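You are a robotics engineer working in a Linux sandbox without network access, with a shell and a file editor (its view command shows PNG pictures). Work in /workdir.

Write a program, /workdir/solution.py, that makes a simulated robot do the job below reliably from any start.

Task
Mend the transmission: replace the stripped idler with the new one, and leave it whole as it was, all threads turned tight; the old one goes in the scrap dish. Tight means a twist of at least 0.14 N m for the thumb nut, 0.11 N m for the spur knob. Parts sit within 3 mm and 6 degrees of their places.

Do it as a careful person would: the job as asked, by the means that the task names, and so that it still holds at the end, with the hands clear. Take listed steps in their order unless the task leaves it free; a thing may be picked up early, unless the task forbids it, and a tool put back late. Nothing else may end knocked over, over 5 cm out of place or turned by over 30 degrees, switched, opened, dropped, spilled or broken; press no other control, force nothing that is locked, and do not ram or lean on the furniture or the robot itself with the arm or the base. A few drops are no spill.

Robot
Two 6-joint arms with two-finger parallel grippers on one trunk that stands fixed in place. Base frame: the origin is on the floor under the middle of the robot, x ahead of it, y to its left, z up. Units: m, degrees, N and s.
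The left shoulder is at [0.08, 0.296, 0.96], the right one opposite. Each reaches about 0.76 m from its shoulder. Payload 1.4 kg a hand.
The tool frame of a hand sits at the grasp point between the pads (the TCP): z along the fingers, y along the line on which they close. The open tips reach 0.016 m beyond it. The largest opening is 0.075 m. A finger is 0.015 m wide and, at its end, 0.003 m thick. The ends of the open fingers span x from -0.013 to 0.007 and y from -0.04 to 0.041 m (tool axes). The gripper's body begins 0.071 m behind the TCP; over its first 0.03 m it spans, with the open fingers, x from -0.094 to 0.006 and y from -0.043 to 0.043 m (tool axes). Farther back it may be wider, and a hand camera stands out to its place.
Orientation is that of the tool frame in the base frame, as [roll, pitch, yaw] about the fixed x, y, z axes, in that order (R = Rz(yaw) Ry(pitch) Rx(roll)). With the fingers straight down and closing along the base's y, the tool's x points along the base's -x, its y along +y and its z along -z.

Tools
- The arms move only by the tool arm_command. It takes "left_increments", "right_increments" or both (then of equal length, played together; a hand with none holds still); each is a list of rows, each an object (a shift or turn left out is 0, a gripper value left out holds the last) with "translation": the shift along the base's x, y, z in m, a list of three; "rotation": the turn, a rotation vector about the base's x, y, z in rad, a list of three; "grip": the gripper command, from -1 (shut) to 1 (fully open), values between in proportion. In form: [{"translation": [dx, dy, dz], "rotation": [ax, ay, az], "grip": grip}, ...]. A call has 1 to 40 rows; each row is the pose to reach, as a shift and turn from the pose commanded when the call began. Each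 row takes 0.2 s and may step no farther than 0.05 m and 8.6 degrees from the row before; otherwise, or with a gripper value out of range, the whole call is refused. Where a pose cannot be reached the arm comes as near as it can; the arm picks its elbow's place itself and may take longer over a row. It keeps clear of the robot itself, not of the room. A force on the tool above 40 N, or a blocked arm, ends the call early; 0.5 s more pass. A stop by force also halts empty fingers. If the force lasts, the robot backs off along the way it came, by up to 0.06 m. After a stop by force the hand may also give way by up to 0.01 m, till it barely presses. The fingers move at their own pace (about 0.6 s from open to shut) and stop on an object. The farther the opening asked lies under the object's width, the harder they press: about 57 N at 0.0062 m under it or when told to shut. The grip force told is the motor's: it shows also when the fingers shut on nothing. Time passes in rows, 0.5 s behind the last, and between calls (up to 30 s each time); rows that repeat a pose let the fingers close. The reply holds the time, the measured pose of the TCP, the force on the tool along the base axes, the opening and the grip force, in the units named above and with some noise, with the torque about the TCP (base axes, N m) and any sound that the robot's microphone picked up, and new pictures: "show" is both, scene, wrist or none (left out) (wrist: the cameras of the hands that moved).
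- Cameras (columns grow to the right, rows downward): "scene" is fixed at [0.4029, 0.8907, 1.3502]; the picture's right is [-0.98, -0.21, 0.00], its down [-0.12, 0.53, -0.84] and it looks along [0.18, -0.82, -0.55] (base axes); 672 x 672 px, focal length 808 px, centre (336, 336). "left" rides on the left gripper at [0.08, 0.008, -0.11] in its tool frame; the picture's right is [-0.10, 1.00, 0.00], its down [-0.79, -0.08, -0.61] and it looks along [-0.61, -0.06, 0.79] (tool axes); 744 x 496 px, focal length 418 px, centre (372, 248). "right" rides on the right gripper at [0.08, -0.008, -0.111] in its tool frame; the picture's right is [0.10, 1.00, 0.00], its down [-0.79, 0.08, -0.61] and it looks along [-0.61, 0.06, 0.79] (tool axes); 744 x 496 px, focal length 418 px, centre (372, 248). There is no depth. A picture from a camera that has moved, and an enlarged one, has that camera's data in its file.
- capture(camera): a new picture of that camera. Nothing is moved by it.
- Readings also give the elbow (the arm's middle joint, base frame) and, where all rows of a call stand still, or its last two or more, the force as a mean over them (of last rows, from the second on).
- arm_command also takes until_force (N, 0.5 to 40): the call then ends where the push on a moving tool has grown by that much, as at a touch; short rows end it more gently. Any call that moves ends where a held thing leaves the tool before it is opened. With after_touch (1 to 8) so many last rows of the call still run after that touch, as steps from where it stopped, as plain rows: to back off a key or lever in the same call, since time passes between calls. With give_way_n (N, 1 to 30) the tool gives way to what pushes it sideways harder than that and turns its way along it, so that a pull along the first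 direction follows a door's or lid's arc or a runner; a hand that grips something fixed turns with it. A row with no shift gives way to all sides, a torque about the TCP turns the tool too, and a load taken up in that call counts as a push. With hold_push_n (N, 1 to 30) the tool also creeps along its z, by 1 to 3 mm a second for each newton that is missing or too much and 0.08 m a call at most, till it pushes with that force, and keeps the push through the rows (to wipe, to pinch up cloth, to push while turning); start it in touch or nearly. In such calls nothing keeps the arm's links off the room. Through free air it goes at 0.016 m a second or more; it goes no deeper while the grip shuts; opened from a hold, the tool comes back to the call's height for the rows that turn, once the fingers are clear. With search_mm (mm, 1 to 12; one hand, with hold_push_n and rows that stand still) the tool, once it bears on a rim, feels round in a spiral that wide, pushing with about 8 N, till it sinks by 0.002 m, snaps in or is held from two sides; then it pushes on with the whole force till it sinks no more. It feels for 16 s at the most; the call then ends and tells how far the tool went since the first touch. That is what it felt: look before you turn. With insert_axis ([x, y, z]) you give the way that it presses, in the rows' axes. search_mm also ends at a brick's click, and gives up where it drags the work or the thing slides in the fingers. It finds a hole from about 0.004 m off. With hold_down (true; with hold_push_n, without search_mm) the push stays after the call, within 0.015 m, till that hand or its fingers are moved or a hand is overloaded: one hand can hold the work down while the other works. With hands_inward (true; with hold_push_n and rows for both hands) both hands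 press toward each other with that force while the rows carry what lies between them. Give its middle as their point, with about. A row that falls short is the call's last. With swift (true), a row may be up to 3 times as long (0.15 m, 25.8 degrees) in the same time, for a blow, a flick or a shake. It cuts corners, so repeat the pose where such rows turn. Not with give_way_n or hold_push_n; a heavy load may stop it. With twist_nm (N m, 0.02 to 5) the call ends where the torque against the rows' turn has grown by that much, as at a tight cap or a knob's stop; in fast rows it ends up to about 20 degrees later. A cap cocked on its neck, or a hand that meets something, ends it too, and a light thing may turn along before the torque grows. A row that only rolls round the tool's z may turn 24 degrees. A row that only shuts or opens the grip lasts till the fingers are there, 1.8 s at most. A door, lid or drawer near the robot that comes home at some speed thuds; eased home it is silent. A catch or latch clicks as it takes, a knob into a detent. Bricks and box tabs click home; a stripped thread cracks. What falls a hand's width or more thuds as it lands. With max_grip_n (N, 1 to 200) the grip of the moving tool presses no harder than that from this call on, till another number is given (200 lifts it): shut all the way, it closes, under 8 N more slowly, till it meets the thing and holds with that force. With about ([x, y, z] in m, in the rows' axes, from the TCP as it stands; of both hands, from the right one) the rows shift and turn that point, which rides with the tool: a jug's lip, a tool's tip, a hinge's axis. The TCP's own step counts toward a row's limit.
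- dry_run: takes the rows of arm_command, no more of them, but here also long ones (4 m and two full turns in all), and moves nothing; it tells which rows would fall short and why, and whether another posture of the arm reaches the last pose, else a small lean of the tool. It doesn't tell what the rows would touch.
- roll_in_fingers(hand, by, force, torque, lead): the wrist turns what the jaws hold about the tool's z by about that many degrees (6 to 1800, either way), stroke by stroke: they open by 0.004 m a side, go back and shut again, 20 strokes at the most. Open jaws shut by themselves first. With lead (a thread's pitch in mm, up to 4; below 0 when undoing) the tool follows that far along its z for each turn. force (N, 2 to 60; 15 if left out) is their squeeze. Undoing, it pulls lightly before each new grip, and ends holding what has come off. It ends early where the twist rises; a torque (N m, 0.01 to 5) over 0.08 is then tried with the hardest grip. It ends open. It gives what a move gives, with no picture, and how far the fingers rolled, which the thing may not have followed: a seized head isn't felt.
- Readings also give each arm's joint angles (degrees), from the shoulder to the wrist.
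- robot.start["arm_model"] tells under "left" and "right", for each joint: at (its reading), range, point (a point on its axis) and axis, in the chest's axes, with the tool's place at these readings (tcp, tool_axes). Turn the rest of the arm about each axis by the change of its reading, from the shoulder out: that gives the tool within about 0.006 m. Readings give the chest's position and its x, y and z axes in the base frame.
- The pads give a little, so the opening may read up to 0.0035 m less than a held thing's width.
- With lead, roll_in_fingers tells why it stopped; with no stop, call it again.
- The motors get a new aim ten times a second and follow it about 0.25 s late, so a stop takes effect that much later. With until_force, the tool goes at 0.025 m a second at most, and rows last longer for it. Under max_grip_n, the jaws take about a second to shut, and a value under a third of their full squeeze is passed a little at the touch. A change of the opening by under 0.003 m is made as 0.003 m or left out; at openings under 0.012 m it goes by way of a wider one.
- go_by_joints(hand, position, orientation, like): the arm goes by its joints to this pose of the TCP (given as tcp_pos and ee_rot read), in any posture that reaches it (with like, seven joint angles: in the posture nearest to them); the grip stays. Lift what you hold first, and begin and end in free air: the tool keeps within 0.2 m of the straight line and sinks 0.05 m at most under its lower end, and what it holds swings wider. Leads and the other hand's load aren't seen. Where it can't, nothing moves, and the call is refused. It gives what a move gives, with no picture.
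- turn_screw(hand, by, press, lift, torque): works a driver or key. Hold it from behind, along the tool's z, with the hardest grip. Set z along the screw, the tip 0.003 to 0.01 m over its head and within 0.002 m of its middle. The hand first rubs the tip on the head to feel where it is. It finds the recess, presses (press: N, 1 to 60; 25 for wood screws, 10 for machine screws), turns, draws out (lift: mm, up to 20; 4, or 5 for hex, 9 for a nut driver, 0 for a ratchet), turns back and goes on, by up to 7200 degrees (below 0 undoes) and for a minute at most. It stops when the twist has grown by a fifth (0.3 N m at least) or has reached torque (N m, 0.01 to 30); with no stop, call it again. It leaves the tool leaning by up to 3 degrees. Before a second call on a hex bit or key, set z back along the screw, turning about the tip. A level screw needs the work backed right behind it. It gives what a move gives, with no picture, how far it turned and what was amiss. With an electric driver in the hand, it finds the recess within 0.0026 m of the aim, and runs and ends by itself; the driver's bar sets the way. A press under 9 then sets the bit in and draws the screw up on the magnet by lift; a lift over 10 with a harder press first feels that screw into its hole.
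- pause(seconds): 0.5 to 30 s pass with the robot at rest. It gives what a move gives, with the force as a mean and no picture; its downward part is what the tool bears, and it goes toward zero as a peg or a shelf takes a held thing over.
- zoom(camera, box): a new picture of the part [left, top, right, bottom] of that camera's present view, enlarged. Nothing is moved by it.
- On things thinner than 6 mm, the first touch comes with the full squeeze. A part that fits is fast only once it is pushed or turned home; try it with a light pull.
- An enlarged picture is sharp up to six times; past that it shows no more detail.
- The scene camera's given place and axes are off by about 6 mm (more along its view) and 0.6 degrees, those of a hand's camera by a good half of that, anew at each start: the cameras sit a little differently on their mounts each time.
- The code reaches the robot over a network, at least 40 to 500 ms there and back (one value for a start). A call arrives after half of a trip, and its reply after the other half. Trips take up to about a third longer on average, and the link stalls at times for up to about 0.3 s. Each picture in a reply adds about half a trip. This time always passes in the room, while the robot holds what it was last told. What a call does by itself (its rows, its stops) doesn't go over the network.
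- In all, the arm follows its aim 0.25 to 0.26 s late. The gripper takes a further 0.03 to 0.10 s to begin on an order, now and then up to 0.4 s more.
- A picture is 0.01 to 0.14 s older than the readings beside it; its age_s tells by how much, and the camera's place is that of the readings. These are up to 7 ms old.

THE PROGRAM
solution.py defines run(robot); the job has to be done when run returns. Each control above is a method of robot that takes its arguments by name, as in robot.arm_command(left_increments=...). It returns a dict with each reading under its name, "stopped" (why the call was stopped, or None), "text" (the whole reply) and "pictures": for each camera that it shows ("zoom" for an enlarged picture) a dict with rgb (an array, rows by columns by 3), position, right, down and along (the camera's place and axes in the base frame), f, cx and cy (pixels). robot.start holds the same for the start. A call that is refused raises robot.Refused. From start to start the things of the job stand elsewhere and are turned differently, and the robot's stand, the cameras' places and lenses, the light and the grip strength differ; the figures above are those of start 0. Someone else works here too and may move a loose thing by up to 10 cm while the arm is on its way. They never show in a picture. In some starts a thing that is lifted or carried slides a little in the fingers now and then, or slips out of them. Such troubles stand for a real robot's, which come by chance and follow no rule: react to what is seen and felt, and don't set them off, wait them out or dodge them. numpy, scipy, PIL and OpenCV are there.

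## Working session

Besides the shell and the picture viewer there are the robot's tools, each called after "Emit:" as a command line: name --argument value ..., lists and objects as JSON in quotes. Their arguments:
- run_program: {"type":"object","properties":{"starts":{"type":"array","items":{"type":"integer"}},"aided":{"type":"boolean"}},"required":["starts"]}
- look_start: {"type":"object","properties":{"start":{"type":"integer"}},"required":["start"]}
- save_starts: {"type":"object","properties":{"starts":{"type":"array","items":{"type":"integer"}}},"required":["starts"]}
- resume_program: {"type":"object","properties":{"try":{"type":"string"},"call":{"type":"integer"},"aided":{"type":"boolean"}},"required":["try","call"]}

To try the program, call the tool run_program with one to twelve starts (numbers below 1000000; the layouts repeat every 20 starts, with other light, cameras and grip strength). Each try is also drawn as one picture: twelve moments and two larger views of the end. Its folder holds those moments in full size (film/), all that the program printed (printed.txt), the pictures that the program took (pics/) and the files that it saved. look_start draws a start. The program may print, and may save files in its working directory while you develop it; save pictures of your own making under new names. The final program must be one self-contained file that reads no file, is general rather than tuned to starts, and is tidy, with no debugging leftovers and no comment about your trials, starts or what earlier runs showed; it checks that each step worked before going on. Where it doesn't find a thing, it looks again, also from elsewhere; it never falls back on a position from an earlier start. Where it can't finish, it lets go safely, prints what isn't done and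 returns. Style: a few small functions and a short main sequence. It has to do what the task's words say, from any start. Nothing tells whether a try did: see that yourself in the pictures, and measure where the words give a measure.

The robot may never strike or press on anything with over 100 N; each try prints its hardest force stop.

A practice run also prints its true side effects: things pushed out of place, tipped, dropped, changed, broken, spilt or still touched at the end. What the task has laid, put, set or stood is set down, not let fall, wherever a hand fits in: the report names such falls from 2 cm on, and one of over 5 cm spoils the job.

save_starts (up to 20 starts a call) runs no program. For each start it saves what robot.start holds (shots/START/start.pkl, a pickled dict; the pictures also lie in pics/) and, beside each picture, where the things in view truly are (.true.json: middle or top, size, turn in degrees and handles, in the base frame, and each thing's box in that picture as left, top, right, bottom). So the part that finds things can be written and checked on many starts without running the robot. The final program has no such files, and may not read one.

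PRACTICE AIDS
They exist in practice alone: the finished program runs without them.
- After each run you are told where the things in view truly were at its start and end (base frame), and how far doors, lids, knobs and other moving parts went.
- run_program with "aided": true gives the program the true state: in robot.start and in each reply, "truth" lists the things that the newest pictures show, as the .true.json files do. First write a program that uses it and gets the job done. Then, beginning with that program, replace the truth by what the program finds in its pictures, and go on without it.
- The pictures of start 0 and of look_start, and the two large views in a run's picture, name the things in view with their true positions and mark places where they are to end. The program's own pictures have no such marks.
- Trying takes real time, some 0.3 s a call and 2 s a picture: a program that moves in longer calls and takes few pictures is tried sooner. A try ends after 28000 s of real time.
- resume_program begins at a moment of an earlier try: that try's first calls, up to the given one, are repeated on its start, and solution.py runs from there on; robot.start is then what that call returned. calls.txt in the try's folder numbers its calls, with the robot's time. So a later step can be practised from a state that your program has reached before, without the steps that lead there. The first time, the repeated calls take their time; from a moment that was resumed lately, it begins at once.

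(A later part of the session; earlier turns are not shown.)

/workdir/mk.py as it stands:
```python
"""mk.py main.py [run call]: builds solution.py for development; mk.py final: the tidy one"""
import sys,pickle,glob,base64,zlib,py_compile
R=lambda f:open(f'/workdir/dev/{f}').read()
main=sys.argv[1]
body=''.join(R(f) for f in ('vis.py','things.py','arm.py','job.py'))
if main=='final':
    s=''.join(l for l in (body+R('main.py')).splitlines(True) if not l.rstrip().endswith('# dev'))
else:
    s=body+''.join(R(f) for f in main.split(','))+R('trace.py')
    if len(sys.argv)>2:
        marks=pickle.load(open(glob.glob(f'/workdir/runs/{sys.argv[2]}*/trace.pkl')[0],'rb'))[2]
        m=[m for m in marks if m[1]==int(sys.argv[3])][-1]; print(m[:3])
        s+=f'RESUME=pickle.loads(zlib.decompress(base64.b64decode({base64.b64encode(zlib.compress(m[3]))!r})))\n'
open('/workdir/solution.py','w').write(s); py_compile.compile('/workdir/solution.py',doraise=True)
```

```bash
cd /workdir; cat dev/vis.py
```

```text
"""Replaces the stripped idler of the transmission and puts the transmission together again.

Shapes are given in mm; all else is in m. Poses are 4 x 4 matrices in the gearbox's frame, whose origin lies on the
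table under the middle of the cover, with y toward the shaft and z up.
"""
from itertools import islice, product

import cv2
import numpy as np
from scipy.spatial.transform import Rotation

MM = 1e-3
X, Y, Z = np.eye(3)
inv, norm = np.linalg.inv, np.linalg.norm


class Mishap(Exception):
    """A step went wrong in a way that another try may mend."""


# ---------------------------------------------------------------- poses

def pose(position=(0, 0, 0), rotation=np.eye(3)):
    matrix = np.eye(4)
    matrix[:3, :3], matrix[:3, 3] = rotation, position
    return matrix


def turn(vector):
    return Rotation.from_rotvec(vector).as_matrix()


def turn_of(matrix):
    return Rotation.from_matrix(matrix[:3, :3]).as_rotvec()


def spin(degrees):
    return pose(rotation=turn(Z * np.radians(degrees)))


def spin_of(matrix):
    return np.degrees(np.arctan2(-matrix[0, 1], matrix[1, 1]))


def tilt_of(matrix):
    return np.degrees(np.arccos(np.clip(matrix[2, 2], -1, 1)))


def levelled(matrix, height=0.):
    return pose((*matrix[:2, 3], height)) @ spin(spin_of(matrix))


def apply(matrix, points):
    return np.asarray(points) @ matrix[:3, :3].T + matrix[:3, 3]


def shifted(matrix, by):
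    return pose(by) @ matrix


def turned(matrix, about, degrees):
    return pose(about) @ spin(degrees) @ pose(-about) @ matrix


def gap(start, end):
    return np.r_[end[:3, 3] - start[:3, 3], turn_of(end @ inv(start))]


def moved(matrix, by):
    return pose(matrix[:3, 3] + by[:3], turn(by[3:]) @ matrix[:3, :3])


# ---------------------------------------------------------------- shapes

WOOD, GREY, BLACK, RED, BLUE, WHITE, HOLE, BRASS, SHINY = range(9)
# lightness, red against green, yellow against blue
COLOURS = np.array([(0, .2, .55), (0, 0, 0), (-1.2, 0, 0), (-.6, 1.6, .8), (-.8, -.7, -1.1),
                    (.2, 0, .05), (-1.8, 0, 0), (-.5, .3, .9), (np.nan,) * 3])


class Prism:
    """An upright convex solid with the colours of its top and its sides. If not sharp, it only hides others."""

    def __init__(self, outline, low, high, top, side=None, sharp=True):
        self.outline, self.low, self.high = np.array(outline) * MM, low * MM, high * MM
        self.top, self.side, self.sharp = top, top if side is None else side, sharp
        self.sides = np.roll(self.outline, -1, 0) - self.outline
        outward = self.sides[:, ::-1] * (1, -1) / norm(self.sides, axis=1)[:, None]
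        self.normals = np.vstack([Z, -Z, np.c_[outward, np.zeros(len(outward))]])
        self.offsets = np.r_[self.high, -self.low, (outward * self.outline).sum(1)]

    def placed(self, place):
        outline = apply(place, np.c_[self.outline, np.zeros(len(self.outline))])[:, :2]
        return Prism(outline / MM, (self.low + place[2, 3]) / MM, (self.high + place[2, 3]) / MM,
                     self.top, self.side, self.sharp)

    def corners(self):
        return np.vstack([np.c_[self.outline, np.full(len(self.outline), z)] for z in (self.low, self.high)])

    def covers(self, points, margin):
        """Whether any of the points lies in the solid, under it or within the margin of that."""
        return np.delete(points @ self.normals.T - self.offsets < margin, 1, axis=1).all(1).any()

    def hit(self, eye, rays):
        """How far along each ray the solid is met, and the colour there."""
        rate = rays @ self.normals.T
        reach = (self.offsets - self.normals @ eye) / np.where(rate == 0, 1e-12, rate)
        entry = np.where(rate < 0, reach, -np.inf)
        near, far = entry.max(1), np.where(rate >= 0, reach, np.inf).min(1)
        return np.where((near < far) & (near > 0), near, np.inf), np.where(entry.argmax(1) == 0, self.top, self.side)

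    def edges(self, eye, spacing):
        """Points on the rims and on the upright contours, with their directions."""
        lengths = norm(self.sides, axis=1)
        ends = np.cumsum(lengths)
        along = np.linspace(0, ends[-1], max(12, int(ends[-1] / spacing)), endpoint=False) + 1e-4
        i = np.searchsorted(ends, along)
        way = self.sides[i] / lengths[i, None]
        rim = self.outline[i] + way * (along - ends[i] + lengths[i])[:, None]
        levels = (self.high, self.low) if self.high - self.low > 0.5 * MM else (self.high,)
        rows = [np.c_[rim, np.full(len(rim), z), way, np.zeros(len(rim))] for z in levels]
        facing = self.normals[2:] @ eye > self.offsets[2:]
        heights = np.arange(self.low + spacing / 2, self.high, spacing)
        rows += [[*corner, z, *Z] for corner in self.outline[facing != np.roll(facing, 1)] for z in heights]
        return np.vstack(rows)


SIGNS = ((1, 1), (-1, 1), (-1, -1), (1, -1))


def block(x, y, half_x, half_y, *rest, radius=0., **more):
    steps = np.linspace(0, 90, 5) if radius else [45]
    return Prism([(x + sx * (half_x - radius) + radius * np.cos(a), y + sy * (half_y - radius) + radius * np.sin(a))
                  for k, (sx, sy) in enumerate(SIGNS) for a in np.radians(np.add(steps, 90 * k))], *rest, **more)


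def disc(x, y, radius, *rest, sides=32, **more):
    angles = np.linspace(0, 2 * np.pi, sides, endpoint=False)
    return Prism(np.c_[x + radius * np.cos(angles), y + radius * np.sin(angles)], *rest, **more)


def mark(x, y, radius, z, colour=SHINY, sides=40):
    return disc(x, y, radius, z, z + 0.02, colour, sides=sides)


def gear(teeth, height, colour):
    flank = np.array([(-1.3, 1.03, 0), (0, 0.76, 0), (1, 0.36, 0)]) + X * teeth / 2
    tooth = np.vstack([flank * (1, -1, 1), flank[::-1]])
    return [disc(0, 0, teeth / 2 - 1.2, 0, height, colour, SHINY, sharp=False),
            *(Prism(apply(spin(360 * k / teeth), tooth)[:, :2], 0, height, colour, SHINY) for k in range(teeth))]


def cast(solids, eye, rays, ground):
    hits = [solid.hit(eye, rays) for solid in solids]
    depth, colour = np.array([h[0] for h in hits]), np.array([h[1] for h in hits])
    first = depth.argmin(0), np.arange(len(rays))
    return depth[first], np.where(np.isfinite(depth[first]), colour[first], ground)


# ---------------------------------------------------------------- pictures

class Picture:
    def __init__(self, shot):
        self.rgb, self.f = shot['rgb'], shot['f']
        self.centre = np.array([shot['cx'], shot['cy']]) - 0.5
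        axes = np.c_[shot['right'], shot['down'], shot['along']]
        self.pose = pose(shot['position'], Rotation.from_matrix(axes).as_matrix())
        smooth = cv2.GaussianBlur(self.rgb.astype(np.float32), (0, 0), 0.8)
        r, g, b = np.moveaxis(smooth / (smooth.mean(2, keepdims=True) + 20), 2, 0)
        light = np.sqrt(smooth.mean(2) / np.percentile(smooth.mean(2), 70))
        self.features = np.dstack([2.5 * light, r - g, (r + g) / 2 - b]).astype(np.float32)
        self.free = np.ones(self.rgb.shape[:2], np.uint8)

    def project(self, points):
        return self.f * points[..., :2] / np.maximum(points[..., 2:], 1e-3) + self.centre

    def rays(self, pixels):
        pixels = np.asarray(pixels, float)
        return np.concatenate([(pixels - self.centre) / self.f, np.ones_like(pixels[..., :1])], -1)

    def at_height(self, pixel, height):
        ray = self.pose[:3, :3] @ self.rays(pixel)
        return self.pose[:3, 3] + ray * (height - self.pose[2, 3]) / min(ray[2], -1e-3)

    def sample(self, image, pixels):
        pixels = pixels.astype(np.float32)
        return cv2.remap(image, pixels[..., 0], pixels[..., 1], cv2.INTER_LINEAR, borderMode=cv2.BORDER_REPLICATE)

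    def shows(self, pixels, margin=3):
        inside = ((pixels > margin) & (pixels < np.array(self.free.shape[::-1]) - margin - 1)).all(-1)
        return inside & (self.sample(self.free, pixels.reshape(1, -1, 2))[0] > 0).reshape(inside.shape)

    def hide(self, points):
        """Masks the hull of points that are given in the camera's frame."""
        hull = cv2.convexHull(np.round(self.project(points).clip(-1e4, 1e4)).astype(np.int32))
        cv2.fillConvexPoly(self.free, hull, 0)
        cv2.polylines(self.free, [hull], True, 0, int(4 + self.f / 100))

    def across(self, view, edges):
        """Where edge points appear, and the picture's direction across each."""
        at = self.project(apply(view, edges[:, :3]))
        way = self.project(apply(view, edges[:, :3] + 1e-4 * edges[:, 3:6])) - at
        return at, way[:, ::-1] * (1, -1) / (norm(way, axis=1)[:, None] + 1e-9)

    def colours(self):
        """The colour of each pixel, judged against the wood that fills most of the picture's upper half."""
        level = np.log(cv2.GaussianBlur(self.rgb.astype(np.float32), (0, 0), 1.) + 8)
        half = len(level) // 2
        r, g, b = np.moveaxis(level - np.median(level[:half][self.free[:half] > 0], axis=0), 2, 0)
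        light, red, yellow = (r + g + b) / 3, r - g, (r + g) / 2 - b
        return np.select([red > 0.45, (yellow < -0.9) & (red < -0.4), (light < -0.3) & (yellow > 0.05), light < -0.65,
                          yellow < -0.22], [RED, BLUE, BRASS, BLACK, WHITE], WOOD)


def seen_edges(picture, view, solids, ground):
    """Model edges that should show: point, direction, and the change of colour across them, if the ground is known."""
    eye = inv(view)[:3, 3]
    spacing = np.clip(5 * norm(eye) / picture.f, 0.6 * MM, 3 * MM)
    edges = np.vstack([solid.edges(eye, spacing) for solid in solids if solid.sharp])
    at, normal = picture.across(view, edges)
    keep = picture.shows(at)
    keep[keep] = cast(solids, eye, edges[keep, :3] - eye, ground)[0] > 0.997
    edges, at, normal = edges[keep], at[keep], normal[keep]
    before, after = (cast(solids, eye, picture.rays(at + s * normal) @ view[:3, :3], ground)[1] for s in (-1, 1))
    change = np.where(ground == SHINY, np.nan, COLOURS[after] - COLOURS[before])
    return np.c_[edges, change / (norm(change, axis=1)[:, None] + 1e-9)][change.any(1)]


def edge_strength(slopes, change):
    signed = (slopes * np.nan_to_num(change)).sum(-1)
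    return np.where(np.isnan(change[..., 0]), norm(slopes, axis=-1), signed)


def match(picture, view, edges, reach):
    """For each edge point the offset in pixels of the likeliest edge in the picture, and its weight."""
    at, normal = picture.across(view, edges)
    steps = np.arange(-reach - 2, reach + 3)
    line, along = at[:, None] + steps[:, None] * normal[:, None], normal[:, None, ::-1] * (1, -1)
    profile = sum(picture.sample(picture.features, line + s * along) for s in (-1.5, 0, 1.5)) / 3
    strength = edge_strength(profile[:, 2:] - profile[:, :-2], edges[:, None, 6:])
    left, mid, right = strength[:, :-2], strength[:, 1:-1], strength[:, 2:]
    merit = np.where((mid >= left) & (mid > right), mid, 0) * np.exp(-(steps[2:-2] / reach) ** 2)
    best = np.arange(len(edges)), merit.argmax(1)
    left, mid, right = left[best], mid[best], right[best]
    offset = steps[2:-2][best[1]] + np.clip((right - left) / (2 * (2 * mid - left - right) + 1e-9), -1, 1)
    return at, normal, offset, np.clip((mid - 0.03) / 0.08, 0, 1) * (merit[best] > 0) * picture.shows(at)


def best_shift(picture, view, edges, reach):
    """Turns the camera to the shift of the picture at which the model's edges match best; gives the score too."""
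    if len(edges) < 20:
        return -1, view
    at, normal = picture.across(view, edges)
    step = max(1., reach / 16)
    smooth = cv2.GaussianBlur(picture.features, (0, 0), step)
    line = np.arange(-reach, reach + 1, step)
    shifts = np.stack(np.meshgrid(line, line), -1).reshape(-1, 2)
    pick = slice(None, None, 1 + len(at) // 300)
    before, after = (picture.sample(smooth, (at + s * step * normal)[pick, None] + shifts) for s in (-1, 1))
    score = np.tanh(edge_strength(after - before, edges[pick, None, 6:]) / 0.3).mean(0)
    shift = shifts[(score - 0.03 * (norm(shifts, axis=1) / reach) ** 2).argmax()]
    old, new = picture.rays([at.mean(0), at.mean(0) + shift])
    return score.max(), pose(rotation=turn(np.cross(old, new) / norm(old) / norm(new))) @ view


def fit(picture, edges_from, guesses, pivot, spread, search):
    """The pose of a model in the camera's frame, and the share of its edges that were found.

    spread is how far a guess may be off (m, and rad about the pivot); search is the same in pixels.
    """
    starts = [(*best_shift(picture, guess, edges_from(guess), search), guess) for guess in guesses]
    _, view, guess = max(starts, key=lambda start: start[0])
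    prior = np.diag(np.repeat(spread, 3) ** -2.)
    for reach in (10, 10, 7, 5, 4, 3, 3):
        if reach in (10, 4):
            edges = edges_from(view)
        if len(edges) < 20:
            return guess, 0.
        at, normal, offset, weight = match(picture, view, edges, reach)
        points, centre = apply(view, edges[:, :3]), apply(view, pivot)
        rate = np.c_[normal, -(normal * points[:, :2]).sum(1) / points[:, 2]] * (picture.f / points[:, 2:])
        rate = np.c_[rate, np.cross(points - centre, rate)]
        drift = np.r_[centre - apply(guess, pivot), turn_of(view @ inv(guess))]
        step = np.zeros(6)
        for scale in (reach, reach / 2, reach / 3, reach / 4):
            trust = 0.1 * weight / (1 + ((offset - rate @ step) / scale) ** 2) ** 2
            step = np.linalg.solve(rate.T * trust @ rate + prior, rate.T @ (trust * offset) - prior @ drift)
        view = pose(centre + step[:3], turn(step[3:])) @ pose(-centre) @ view
    return view, np.mean((weight > 0.3) & (abs(offset - rate @ step) < 1.5))


def locate(picture, solids, guesses, spread, search, ground=WOOD):
    """Fits solids to the picture from guesses at their pose, which may be off sideways by search (m)."""
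    pivot = Z * max(solid.high for solid in solids) * 0.7
    views = [inv(picture.pose) @ guess for guess in guesses]
    view, share = fit(picture, lambda view: seen_edges(picture, view, solids, ground), views, pivot, spread,
                      search * picture.f / norm(apply(views[0], pivot)))
    trace('locate', picture=picture, solids=solids, guesses=guesses, view=view, share=share, pivot=pivot, spread=spread, search=search, ground=ground)  # dev
    return picture.pose @ view, share


def blobs(picture, colour, height, radius, on_wood=True):
    """Points of the table above which a patch of about this colour and size shows."""
    colours, seen, kernel = picture.colours(), picture.free > 0, np.ones((5, 5))
    mask = cv2.morphologyEx(((colours == colour) & seen).astype(np.uint8), cv2.MORPH_CLOSE, kernel)
    count, labels, stats, middles = cv2.connectedComponentsWithStats(mask)
    for label in range(1, count):
        point = picture.at_height(middles[label], height)
        depth = apply(inv(picture.pose), point)[2]
        if depth < 0.6 and 0.1 < stats[label, cv2.CC_STAT_AREA] * (depth / picture.f / radius) ** 2 / np.pi < 2.5:
            ring = (cv2.dilate((labels == label).astype(np.uint8), kernel, iterations=3) > mask) & seen
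            if not on_wood or 2 * np.isin(colours[ring], (WOOD, BRASS)).sum() > ring.sum():
                yield point * (1, 1, 0)
```

```bash
cd /workdir; python3 mk.py final; awk 'length>120' solution.py | wc -l; grep -nE "say\(|truths|checkpoint|trace\(|# dev|err\(|open\(|pickle" solution.py; wc -l solution.py; python3 -m pyflakes solution.py 2>&1 | head; cp solution.py bak/final_054.py; mkdir -p bak/dev8; cp dev/{vis,things,arm,job,main}.py bak/dev8/
```

```text
0
1464 solution.py
python3.13: No module named pyflakes
```

Emit:
run_program --starts '[136,137,138,139,140,141,142,143,144,145,146,147]'

```text
start 136: the program ran to its end; ended at 1674 s after 792 calls; force stops 0; side effects: none; picture: runs/054_start136/film.png
truly, at the start (base frame, m): idler middle [0.637, 0.087, 0.749], turned -51.0 degrees; transmission cover middle [0.51, 0.202, 0.775], turned -90.0 degrees; spur gear middle [0.51, 0.232, 0.796], turned -90.0 degrees; thumb nut middle [0.51, 0.272, 0.793], turned -90.0 degrees; thumb nut middle [0.51, 0.132, 0.793], turned -90.0 degrees; spur knob middle [0.51, 0.232, 0.81], turned -90.0 degrees; gear scrap top [0.422, -0.015, 0.744], turned -148.0 degrees; scrap dish middle [0.422, -0.015, 0.752], turned -148.0 degrees
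truly, at the end (base frame, m): transmission cover middle [0.509, 0.202, 0.775], turned -90.0 degrees; spur gear middle [0.51, 0.232, 0.796], turned -89.0 degrees; thumb nut middle [0.51, 0.272, 0.793], turned -38.0 degrees; thumb nut middle [0.51, 0.132, 0.793], turned -41.0 degrees; spur knob middle [0.51, 0.232, 0.81], turned -14.0 degrees; stripped idler middle [0.425, -0.017, 0.753], turned -34.0 degrees; gear scrap top [0.422, -0.015, 0.744], turned -148.0 degrees

start 137: the program ran to its end; ended at 1498 s after 727 calls; force stops 0; side effects: none; picture: runs/054_start137/film.png
truly, at the start (base frame, m): idler middle [0.475, -0.024, 0.749], turned 135.0 degrees; transmission cover middle [0.41, 0.152, 0.775], turned -90.0 degrees; spur gear middle [0.41, 0.182, 0.796], turned -90.0 degrees; thumb nut middle [0.41, 0.222, 0.793], turned -90.0 degrees; thumb nut middle [0.41, 0.082, 0.793], turned -90.0 degrees; spur knob middle [0.41, 0.182, 0.81], turned -90.0 degrees; gear scrap top [0.329, -0.097, 0.744], turned -86.0 degrees; scrap dish middle [0.329, -0.097, 0.752], turned -86.0 degrees
truly, at the end (base frame, m): transmission cover middle [0.41, 0.152, 0.775], turned -90.0 degrees; spur gear middle [0.41, 0.182, 0.796], turned -88.0 degrees; thumb nut middle [0.41, 0.222, 0.793], turned -61.0 degrees; thumb nut middle [0.41, 0.082, 0.793], turned -31.0 degrees; spur knob middle [0.41, 0.182, 0.81], turned -152.0 degrees; scrap dish middle [0.33, -0.098, 0.752], turned -86.0 degrees

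start 138: the program ran to its end; ended at 1589 s after 765 calls; force stops 0; side effects: none; picture: runs/054_start138/film.png
truly, at the start (base frame, m): idler middle [0.467, -0.032, 0.749], turned -162.0 degrees; transmission cover middle [0.46, 0.202, 0.775], turned -90.0 degrees; spur gear middle [0.46, 0.232, 0.796], turned -90.0 degrees; thumb nut middle [0.46, 0.272, 0.793], turned -90.0 degrees; thumb nut middle [0.46, 0.132, 0.793], turned -90.0 degrees; spur knob middle [0.46, 0.232, 0.81], turned -90.0 degrees; gear scrap top [0.306, 0.076, 0.744], turned 54.0 degrees; scrap dish middle [0.306, 0.076, 0.752], turned 54.0 degrees
truly, at the end (base frame, m): transmission cover middle [0.461, 0.202, 0.775], turned -90.0 degrees; spur gear middle [0.461, 0.232, 0.796], turned -88.0 degrees; thumb nut middle [0.46, 0.272, 0.793], turned -36.0 degrees; thumb nut middle [0.46, 0.132, 0.793], turned -35.0 degrees; spur knob middle [0.46, 0.232, 0.81], turned -143.0 degrees; scrap dish middle [0.307, 0.075, 0.752], turned 54.0 degrees

start 139: the program ran to its end; ended at 1581 s after 804 calls; force stops 0; side effects: none; picture: runs/054_start139/film.png
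truly, at the start (base frame, m): idler middle [0.495, 0.158, 0.749], turned -149.0 degrees; transmission cover middle [0.36, 0.152, 0.775], turned -90.0 degrees; spur gear middle [0.36, 0.182, 0.796], turned -90.0 degrees; thumb nut middle [0.36, 0.222, 0.793], turned -90.0 degrees; thumb nut middle [0.36, 0.082, 0.793], turned -90.0 degrees; spur knob middle [0.36, 0.182, 0.81], turned -90.0 degrees; gear scrap top [0.337, -0.056, 0.744], turned 111.0 degrees; scrap dish middle [0.337, -0.056, 0.752], turned 111.0 degrees; leaflet middle [0.642, 0.23, 0.873], turned -94.0 degrees
truly, at the end (base frame, m): transmission cover middle [0.36, 0.153, 0.775], turned -90.0 degrees; spur gear middle [0.36, 0.182, 0.796], turned -89.0 degrees; thumb nut middle [0.36, 0.222, 0.793], turned -40.0 degrees; thumb nut middle [0.36, 0.082, 0.793], turned 178.0 degrees; spur knob middle [0.36, 0.182, 0.81], turned -150.0 degrees; stripped idler middle [0.34, -0.06, 0.753], turned -35.0 degrees; gear scrap top [0.338, -0.056, 0.744], turned 111.0 degrees; leaflet middle [0.642, 0.23, 0.873], turned -94.0 degrees
Trouble: the cover does not go home
Trouble: the cover does not go home

start 140: the program ran to its end; ended at 1870 s after 1019 calls; force stops 0; side effects: none; picture: runs/054_start140/film.png
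truly, at the start (base frame, m): idler middle [0.559, 0.036, 0.749], turned 127.0 degrees; transmission cover middle [0.56, 0.202, 0.775], turned -90.0 degrees; spur gear middle [0.56, 0.232, 0.796], turned -90.0 degrees; thumb nut middle [0.56, 0.272, 0.793], turned -90.0 degrees; thumb nut middle [0.56, 0.132, 0.793], turned -90.0 degrees; spur knob middle [0.56, 0.232, 0.81], turned -90.0 degrees; gear scrap top [0.528, -0.086, 0.744], turned -138.0 degrees; scrap dish middle [0.528, -0.086, 0.752], turned -138.0 degrees
truly, at the end (base frame, m): transmission cover middle [0.559, 0.203, 0.775], turned -90.0 degrees; spur gear middle [0.559, 0.232, 0.796], turned -88.0 degrees; thumb nut middle [0.56, 0.272, 0.793], turned -57.0 degrees; thumb nut middle [0.56, 0.132, 0.793], turned -51.0 degrees; spur knob middle [0.56, 0.232, 0.81], turned -21.0 degrees; stripped idler middle [0.535, -0.086, 0.753], turned -48.0 degrees; gear scrap top [0.528, -0.086, 0.744], turned -138.0 degrees
Trouble: the spur knob does not go home

start 141: the program ran to its end; ended at 1173 s after 754 calls; force stops 0; side effects: none; picture: runs/054_start141/film.png
truly, at the start (base frame, m): idler middle [0.286, 0.04, 0.749], turned -134.0 degrees; transmission cover middle [0.41, 0.102, 0.775], turned -90.0 degrees; spur gear middle [0.41, 0.132, 0.796], turned -90.0 degrees; thumb nut middle [0.41, 0.172, 0.793], turned -90.0 degrees; thumb nut middle [0.41, 0.032, 0.793], turned -90.0 degrees; spur knob middle [0.41, 0.132, 0.81], turned -90.0 degrees; gear scrap top [0.442, -0.207, 0.744], turned -76.0 degrees; scrap dish middle [0.442, -0.207, 0.752], turned -76.0 degrees
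truly, at the end (base frame, m): top gear middle [0.41, 0.133, 0.78], turned -90.0 degrees; output gear middle [0.41, 0.073, 0.771], turned -90.0 degrees; idler middle [0.41, 0.109, 0.771], turned 167.0 degrees; transmission cover middle [0.35, 0.333, 0.75], turned 0.0 degrees; spur gear middle [0.304, 0.208, 0.747], turned -45.0 degrees; thumb nut middle [0.322, 0.108, 0.747], turned -31.0 degrees; thumb nut middle [0.26, 0.137, 0.747], turned -59.0 degrees; spur knob middle [0.305, 0.152, 0.747], turned -15.0 degrees; stripped idler middle [0.445, -0.208, 0.753], turned -51.0 degrees; gear scrap top [0.442, -0.207, 0.744], turned -76.0 degrees; scrap dish middle [0.442, -0.207, 0.752], turned -76.0 degrees
Trouble: the cover does not go home
Trouble: the cover does not go home
Trouble: the cover does not go home
Trouble: the cover does not go home
Trouble: the cover does not go home
Trouble: the cover does not go home
Trouble: the cover does not go home
Not done: fit the cover, fit the left thumb nut, fit the right thumb nut, fit the spur gear, fit the spur knob

start 142: the program ran to its end; ended at 1495 s after 785 calls; force stops 0; side effects: none; picture: runs/054_start142/film.png
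truly, at the start (base frame, m): idler middle [0.333, -0.038, 0.749], turned -23.0 degrees; transmission cover middle [0.51, 0.102, 0.775], turned -90.0 degrees; spur gear middle [0.51, 0.132, 0.796], turned -90.0 degrees; thumb nut middle [0.51, 0.172, 0.793], turned -90.0 degrees; thumb nut middle [0.51, 0.032, 0.793], turned -90.0 degrees; spur knob middle [0.51, 0.132, 0.81], turned -90.0 degrees; gear scrap top [0.525, -0.21, 0.744], turned -91.0 degrees; scrap dish middle [0.525, -0.21, 0.752], turned -91.0 degrees
truly, at the end (base frame, m): top gear middle [0.51, 0.133, 0.78], turned -90.0 degrees; output gear middle [0.51, 0.073, 0.771], turned -90.0 degrees; idler middle [0.51, 0.109, 0.771], turned -77.0 degrees; transmission cover middle [0.496, 0.317, 0.75], turned 0.0 degrees; spur gear middle [0.408, 0.215, 0.747], turned -45.0 degrees; thumb nut middle [0.391, 0.108, 0.747], turned -15.0 degrees; thumb nut middle [0.36, 0.166, 0.747], turned -30.0 degrees; spur knob middle [0.405, 0.151, 0.747], turned -150.0 degrees; stripped idler middle [0.53, -0.212, 0.753], turned -65.0 degrees; gear scrap top [0.525, -0.21, 0.744], turned -91.0 degrees; scrap dish middle [0.525, -0.21, 0.752], turned -91.0 degrees
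Trouble: the left arm stopped in row 6 (left hand): the held thing left the tool; the commanded pose is now the measured one
Trouble: the cover does not go home
Trouble: the cover does not go home
Trouble: the cover does not go home
Trouble: the cover does not go home
Trouble: the cover does not go home
Trouble: the cover does not go home
Not done: fit the cover, fit the left thumb nut, fit the right thumb nut, fit the spur gear, fit the spur knob

start 143: the program ran to its end; ended at 1862 s after 846 calls; force stops 0; side effects: none; picture: runs/054_start143/film.png
truly, at the start (base frame, m): idler middle [0.337, 0.302, 0.749], turned -113.0 degrees; transmission cover middle [0.51, 0.202, 0.775], turned -90.0 degrees; spur gear middle [0.51, 0.232, 0.796], turned -90.0 degrees; thumb nut middle [0.51, 0.272, 0.793], turned -90.0 degrees; thumb nut middle [0.51, 0.132, 0.793], turned -90.0 degrees; spur knob middle [0.51, 0.232, 0.81], turned -90.0 degrees; gear scrap top [0.498, -0.032, 0.744], turned 52.0 degrees; scrap dish middle [0.498, -0.032, 0.752], turned 52.0 degrees
truly, at the end (base frame, m): transmission cover middle [0.51, 0.201, 0.775], turned -90.0 degrees; spur gear middle [0.51, 0.232, 0.796], turned -88.0 degrees; thumb nut middle [0.51, 0.272, 0.793], turned -38.0 degrees; thumb nut middle [0.51, 0.132, 0.793], turned -34.0 degrees; spur knob middle [0.51, 0.232, 0.81], turned -10.0 degrees; stripped idler middle [0.504, -0.035, 0.753], turned -35.0 degrees; gear scrap top [0.498, -0.032, 0.744], turned 52.0 degrees
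Trouble: the cover does not go home

start 144: the program ran to its end; ended at 1597 s after 770 calls; force stops 0; side effects: none; picture: runs/054_start144/film.png
truly, at the start (base frame, m): idler middle [0.442, -0.056, 0.749], turned 21.0 degrees; transmission cover middle [0.41, 0.102, 0.775], turned -90.0 degrees; spur gear middle [0.41, 0.132, 0.796], turned -90.0 degrees; thumb nut middle [0.41, 0.172, 0.793], turned -90.0 degrees; thumb nut middle [0.41, 0.032, 0.793], turned -90.0 degrees; spur knob middle [0.41, 0.132, 0.81], turned -90.0 degrees; gear scrap top [0.579, -0.105, 0.744], turned -120.0 degrees; scrap dish middle [0.579, -0.105, 0.752], turned -120.0 degrees
truly, at the end (base frame, m): transmission cover middle [0.411, 0.101, 0.775], turned -90.0 degrees; spur gear middle [0.41, 0.131, 0.796], turned -89.0 degrees; thumb nut middle [0.41, 0.172, 0.793], turned -37.0 degrees; thumb nut middle [0.41, 0.032, 0.793], turned -35.0 degrees; spur knob middle [0.41, 0.132, 0.81], turned -149.0 degrees; stripped idler middle [0.59, -0.104, 0.753], turned -48.0 degrees; gear scrap top [0.579, -0.105, 0.744], turned -120.0 degrees

start 145: the program ran to its end; ended at 2008 s after 921 calls; force stops 0; side effects: none; picture: runs/054_start145/film.png
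truly, at the start (base frame, m): idler middle [0.53, 0.12, 0.749], turned -153.0 degrees; transmission cover middle [0.46, 0.252, 0.775], turned -90.0 degrees; spur gear middle [0.46, 0.282, 0.796], turned -90.0 degrees; thumb nut middle [0.46, 0.322, 0.793], turned -90.0 degrees; thumb nut middle [0.46, 0.182, 0.793], turned -90.0 degrees; spur knob middle [0.46, 0.282, 0.81], turned -90.0 degrees; gear scrap top [0.54, -0.082, 0.744], turned -63.0 degrees; scrap dish middle [0.54, -0.082, 0.752], turned -63.0 degrees; leaflet middle [0.718, 0.314, 0.873], turned -81.0 degrees
truly, at the end (base frame, m): transmission cover middle [0.46, 0.251, 0.775], turned -90.0 degrees; spur gear middle [0.46, 0.282, 0.796], turned -88.0 degrees; thumb nut middle [0.46, 0.322, 0.793], turned -43.0 degrees; thumb nut middle [0.46, 0.182, 0.793], turned -35.0 degrees; spur knob middle [0.46, 0.282, 0.81], turned -140.0 degrees; stripped idler middle [0.545, -0.083, 0.753], turned -19.0 degrees; gear scrap top [0.54, -0.082, 0.744], turned -62.0 degrees
Trouble: the stripped idler does not show in the scrap dish
Trouble: the scrap dish is no longer where it was
Trouble: the stripped idler does not show in the scrap dish

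start 146: the program ran to its end; ended at 1578 s after 797 calls; force stops 0; side effects: none; picture: runs/054_start146/film.png
truly, at the start (base frame, m): idler middle [0.305, -0.043, 0.749], turned -52.0 degrees; transmission cover middle [0.41, 0.102, 0.775], turned -90.0 degrees; spur gear middle [0.41, 0.132, 0.796], turned -90.0 degrees; thumb nut middle [0.41, 0.172, 0.793], turned -90.0 degrees; thumb nut middle [0.41, 0.032, 0.793], turned -90.0 degrees; spur knob middle [0.41, 0.132, 0.81], turned -90.0 degrees; scrap dish middle [0.469, -0.237, 0.752], turned -57.0 degrees
truly, at the end (base frame, m): transmission cover middle [0.41, 0.102, 0.775], turned -90.0 degrees; spur gear middle [0.411, 0.132, 0.796], turned -88.0 degrees; thumb nut middle [0.41, 0.172, 0.793], turned -35.0 degrees; thumb nut middle [0.41, 0.032, 0.793], turned -173.0 degrees; spur knob middle [0.41, 0.132, 0.81], turned -7.0 degrees; stripped idler middle [0.474, -0.239, 0.753], turned -65.0 degrees; gear scrap top [0.47, -0.237, 0.744], turned -57.0 degrees; scrap dish middle [0.47, -0.237, 0.752], turned -57.0 degrees; leaflet middle [0.615, 0.226, 0.873], turned -88.0 degrees

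start 147: the program ran to its end; ended at 1500 s after 719 calls; force stops 0; side effects: none; picture: runs/054_start147/film.png
truly, at the start (base frame, m): idler middle [0.324, -0.003, 0.749], turned 34.0 degrees; transmission cover middle [0.36, 0.152, 0.775], turned -90.0 degrees; spur gear middle [0.36, 0.182, 0.796], turned -90.0 degrees; thumb nut middle [0.36, 0.222, 0.793], turned -90.0 degrees; thumb nut middle [0.36, 0.082, 0.793], turned -90.0 degrees; spur knob middle [0.36, 0.182, 0.81], turned -90.0 degrees; gear scrap top [0.462, -0.045, 0.744], turned -99.0 degrees; scrap dish middle [0.462, -0.045, 0.752], turned -99.0 degrees; leaflet middle [0.639, 0.171, 0.873], turned -87.0 degrees
truly, at the end (base frame, m): transmission cover middle [0.36, 0.152, 0.775], turned -90.0 degrees; spur gear middle [0.36, 0.182, 0.796], turned -88.0 degrees; thumb nut middle [0.36, 0.222, 0.793], turned -38.0 degrees; thumb nut middle [0.36, 0.082, 0.793], turned -178.0 degrees; spur knob middle [0.36, 0.182, 0.81], turned -14.0 degrees; stripped idler middle [0.467, -0.045, 0.753], turned -32.0 degrees; gear scrap top [0.462, -0.045, 0.744], turned -99.0 degrees
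```

```bash
cd /workdir; diff bak/final_046.py bak/final_054.py | head -230; grep -l "cover does not go home" runs/*/printed.txt runs/*/log.txt 2>/dev/null
```

```text
387a388,389
>     inside = np.array([(x, y, 20) for x in (-20, 20) for y in range(-45, 36, 4)]) * MM
>     ears = np.array([(x, y, 21) for x in (-5, 0, 5) for y in (52, 56, 60, 64, -61, -64)]) * MM
412a415
> TRUNK = 0.175  # how far ahead the trunk stands out above the table, with a margin
495c498
<         if (points[:, 0] - [0.235, *np.where(points[1:, 2] < 0.89, 0.175, 0.135)]).min() < self.caution:
---
>         if (points[:, 0] - [0.235, *np.where(points[1:, 2] < 0.89, TRUNK, 0.135)]).min() < self.caution:
612c615
< STATIONS = [np.array([x, y, TABLE]) for x in (0.44, 0.3, 0.58) for y in (0.15, -0.08, 0.36, -0.3)]  # base frame
---
> STATIONS = np.array([(x, y, TABLE) for x in (0.44, 0.3, 0.58, 0.22) for y in (0.15, -0.08, 0.36, -0.3)])  # base frame
647a651
>     """Whether the robot itself finds a pose in reach, with some play, and the camera is ahead of the trunk there."""
649c653
<     return arm.could_run(raised(arm.aim), raised(hand), *sides)
---
>     return (arm.box @ hand @ arm.lens)[0, 3] > TRUNK and arm.could_run(raised(arm.aim), raised(hand), *sides)
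682,683c686,687
<     for yaw in easy_yaws(arm, point)[:9]:
<         for lean in (12, 20, 30, 3):
---
>     for leans, yaw in product(((12, 20, 30, 3), (-12, -25)), easy_yaws(arm, point)[:9]):
>         for lean in leans:
715a720,724
> def clearance(things):
>     """How far each point of the grid lies from these things."""
>     return np.min([np.ones(GRID.shape[:2]), *(norm(GRID - t.place[:3, 3], axis=-1) - t.radius for t in things)], axis=0)
> 
> 
717c726
<     """Takes a picture and notes where it shows bare table."""
---
>     """Takes a picture and notes where it shows bare table. A part that lies there for now takes nothing from that."""
722c731,732
<     bench.bare = np.where(picture.shows(pixels) & steep, picture.sample(wood, pixels) > 0, bench.bare)
---
>     bare = (picture.sample(wood, pixels) > 0) | bench.bare & (clearance(bench.loose(bench.dish)) < 0.015)
>     bench.bare = np.where(picture.shows(pixels) & steep, bare, bench.bare)
848c858
<     edge = [(arm, lean) for lean in (0, 40, 10, 30, 45) for arm in bench.arms]
---
>     edge = [(arm, lean) for lean in (0, -15, -30, 40, 10, 30, 45) for arm in bench.arms]
877,879c887
<     for thing in bench.loose():
<         free = np.minimum(free, norm(GRID - thing.place[:3, 3], axis=-1) - thing.radius)
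<     return free
---
>     return np.minimum(free, clearance(bench.loose()))
1007a1016
> MEETING = np.array([0.5, 0, TABLE + 0.25])  # where a part passes from hand to hand, in the base frame
1034c1043
< def make_out(bench, arm, part, guesses):
---
> def make_out(bench, arm, part, guesses, least=18):
1042c1051
<         if share > 0.55 and score > (70 if part.oblong else 18):
---
>         if share > 0.55 and score > least:
1066c1075
<         for seen, score in make_out(bench, arm, part, guesses):
---
>         for seen, score in make_out(bench, arm, part, guesses, 70 if part.oblong else 18):
1074a1084,1096
> def is_capsized(part):
>     return isinstance(part, Cover) and tilt_of(part.place) > 90
> 
> 
> def shows_hollow(arm, cover):
>     """Whether the cover is darker inside its rim than on its ears, as it is when it lies upside down."""
>     def lightness(points):
>         pixels = picture.project(apply(inv(picture.pose) @ cover.place, points))
>         return np.median(picture.sample(picture.features[..., 0], pixels[None, picture.shows(pixels)]))
>     picture = arm.look(apply(cover.place, cover.middle), cover.radius)
>     return lightness(cover.inside) < 0.83 * lightness(cover.ears)
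> 
> 
1081c1103
<     """An arm, a yaw and a lean to take the part with, and the lean that then has it nearest to upright."""
---
>     """An arm, a yaw and a lean to take the part with, and the lean that then has it nearest to upright or level."""
1086c1108
<         return tilt_of(body_grip(part, yaw, then) @ held) + 100 * askew + 0.1 * strain
---
>         return abs(tilt_of(body_grip(part, yaw, then) @ held) - 180 * is_capsized(part)) + 100 * askew + 0.1 * strain
1096a1119,1171
> def cradle(arm, part, held):
>     """Notes a part that sits anyhow in the fingers as held by what it would stand on. Gives its pose on that foot."""
>     hand = hand_at(np.zeros(3), 0, arm.lean)
>     lying = hand @ held
>     foot = levelled(lying @ pose(part.middle), apply(lying, part.corners)[:, 2].min())
>     arm.part, arm.held = part, inv(hand) @ foot
>     return inv(foot) @ lying
> 
> 
> def drawn_back(hand, by=0.07):
>     return hand @ pose(-by * Z)
> 
> 
> def pass_on(giver, taker, hand, place):
>     """Has the taker grip, with its tool at about this pose, what the giver holds out. Gives its pose in the hand."""
>     part = giver.part
>     taker.go(drawn_back(hand))
>     seen, share = locate(taker.look(), part.solids, [place], (6 * MM, 0.06), 0.02, SHINY)
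>     if share > 0.55:
>         hand, place = shifted(hand, apply(seen, part.middle) - apply(place, part.middle)), seen
>     taker.go(drawn_back(hand, 0.04))
>     taker.settle(drawn_back(hand, 0.04), 2 * MM)
>     taker.go(drawn_back(taker.aim, -0.04), speed=0.2)
>     grip(taker, part, place)
>     giver.part, held = None, taker.held
>     cradle(taker, part, held)
>     giver.go(OPEN, drawn_back(giver.aim), speed=0.4)
>     return held
> 
> 
> def roll_over(bench, arm, held):
>     """Has the other hand take the cover by its end, roll it half round and give it back. Gives its pose in the hand."""
>     cover, (helper, side) = arm.part, (bench.right, 1) if arm is bench.left else (bench.left, -1)
>     frame = inv(arm.box) @ pose(MEETING) @ spin(-125 * side) @ pose(rotation=turn(side * X * np.pi / 2))
>     ready = {one: inv(arm.box) @ hand_at(MEETING + (-0.1, 0.2 * way, 0), -30 * way, 20)
>              for one, way in zip(bench.arms, (1, -1))}
>     travel(arm, ready[arm])
>     try:
>         travel(helper, ready[helper], OPEN)
>         arm.go(frame @ hand_at(np.zeros(3), 0, arm.lean))
>         place = arm.tool @ held
>         end = frame @ hand_at(apply(inv(frame) @ place, cover.middle) + 0.031 * X, 180, 90)
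>         held = pass_on(arm, helper, end, place)
>         helper.go(*(end @ spin(side * angle) for angle in range(0, 181, 30)))
>         place, arm.lean = helper.tool @ held, 20
>         return pass_on(helper, arm, frame @ hand_at(apply(inv(frame) @ place, cover.grasp), 0, arm.lean), place)
>     finally:
>         bench.active, empty = (helper, arm) if helper.part else (arm, helper)
>         empty.go(OPEN, drawn_back(empty.aim, 0.03), ready[empty], speed=0.6)
>         rest(empty)
>         bench.active.go(ready[bench.active], speed=0.6)
> 
> 
1098c1173
<     """Takes a part that is hard to get at, and puts it where there is room, as upright as the wrist allows."""
---
>     """Takes a part that is hard to get at, and puts it where there is room, as upright as the hands can get it."""
1109,1112c1184,1185
<     hand = body_grip(part, yaw, arm.lean)
<     lying = hand @ inv(arm.tool) @ part.place
<     foot = levelled(lying @ pose(part.middle), apply(lying, part.corners)[:, 2].min())
<     arm.part, arm.held = part, inv(hand) @ foot
---
>     held = inv(arm.tool) @ part.place
>     lying = cradle(arm, part, held)
1113a1187,1188
>     if is_capsized(part):
>         lying = cradle(arm, part, roll_over(bench, arm, held))
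1115c1190
<     part.place = part.place @ inv(foot) @ lying
---
>     part.place = part.place @ lying
1120a1196,1197
>     if part.oblong and shows_hollow(bench.active, part):
>         part.place = part.place @ pose(part.middle, turn(Y * np.pi)) @ pose(-part.middle)
1126c1203
<     elif tilt > 110 and not part.tilts:
---
>     elif tilt > 110 and isinstance(part, Spur):
runs/030_start110/printed.txt
runs/038_start65/printed.txt
runs/041_start70/printed.txt
runs/046_start126/printed.txt
runs/054_start139/printed.txt
runs/054_start141/printed.txt
runs/054_start142/printed.txt
runs/054_start143/printed.txt
runs/038_start65/log.txt
runs/041_start70/log.txt
```

View /workdir/runs/054_start141/film.png

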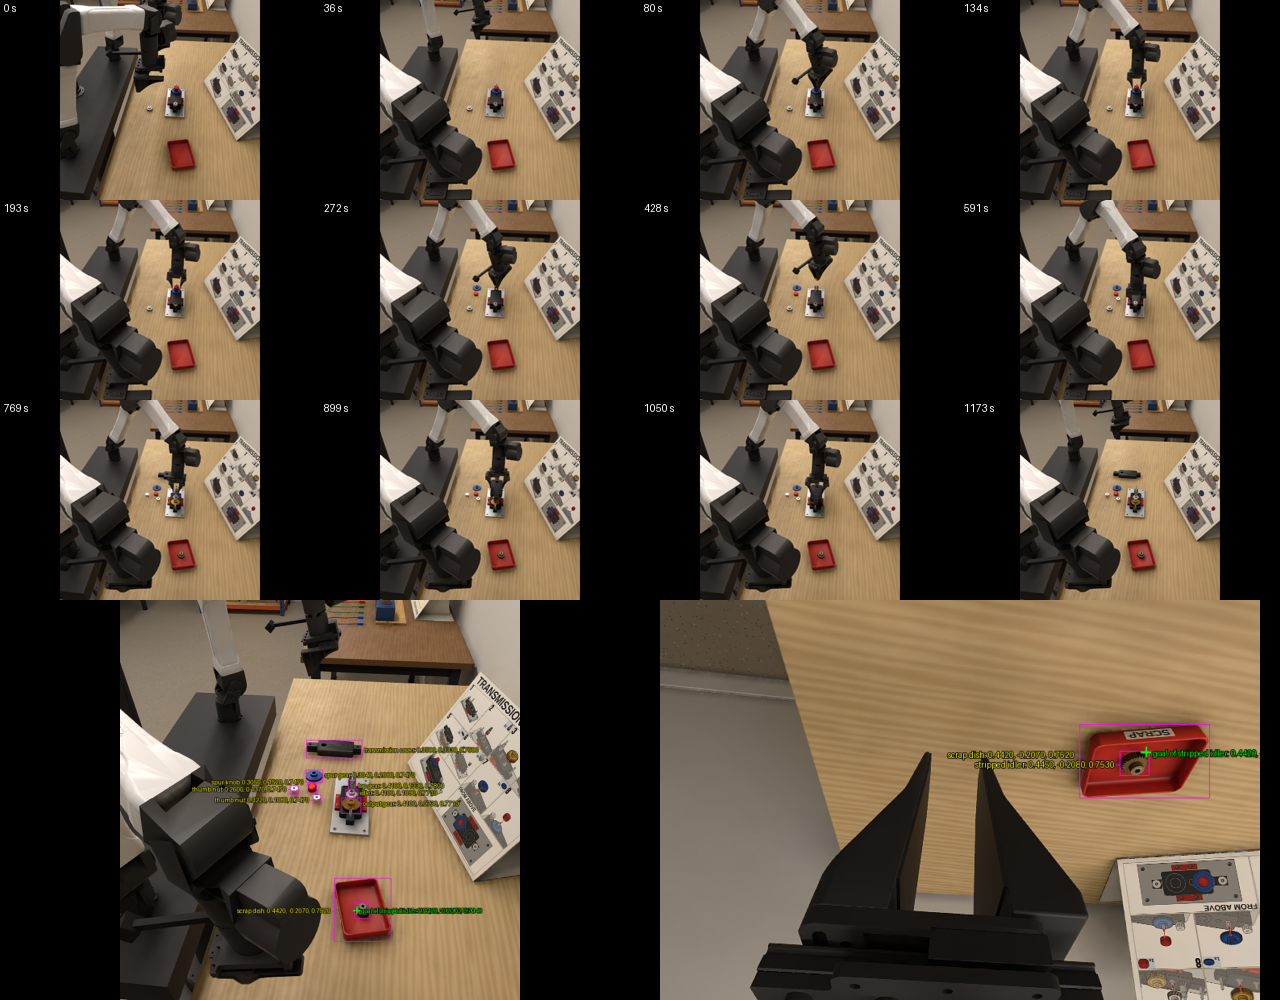

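```bash
cd /workdir; python3 mk.py main.py; ls runs/054_start141/pics | grep png | tail -40 | tr '\n' ' '
```

```text
351_zoom.png 361_zoom.png 362_left.png 376_zoom.png 389_zoom.png 390_right.png 403_zoom.png 407_zoom.png 418_left.png 419_zoom.png 425_left.png 446_left.png 451_left.png 452_zoom.png 454_zoom.png 456_left.png 458_zoom.png 469_left.png 470_zoom.png 472_left.png 515_left.png 516_zoom.png 518_left.png 567_left.png 568_zoom.png 570_left.png 615_left.png 616_zoom.png 618_left.png 662_left.png 663_zoom.png 665_left.png 708_left.png 709_zoom.png 711_left.png 753_left.png 754_zoom.png 756_left.png 798_zoom.png 799_left.png 
```

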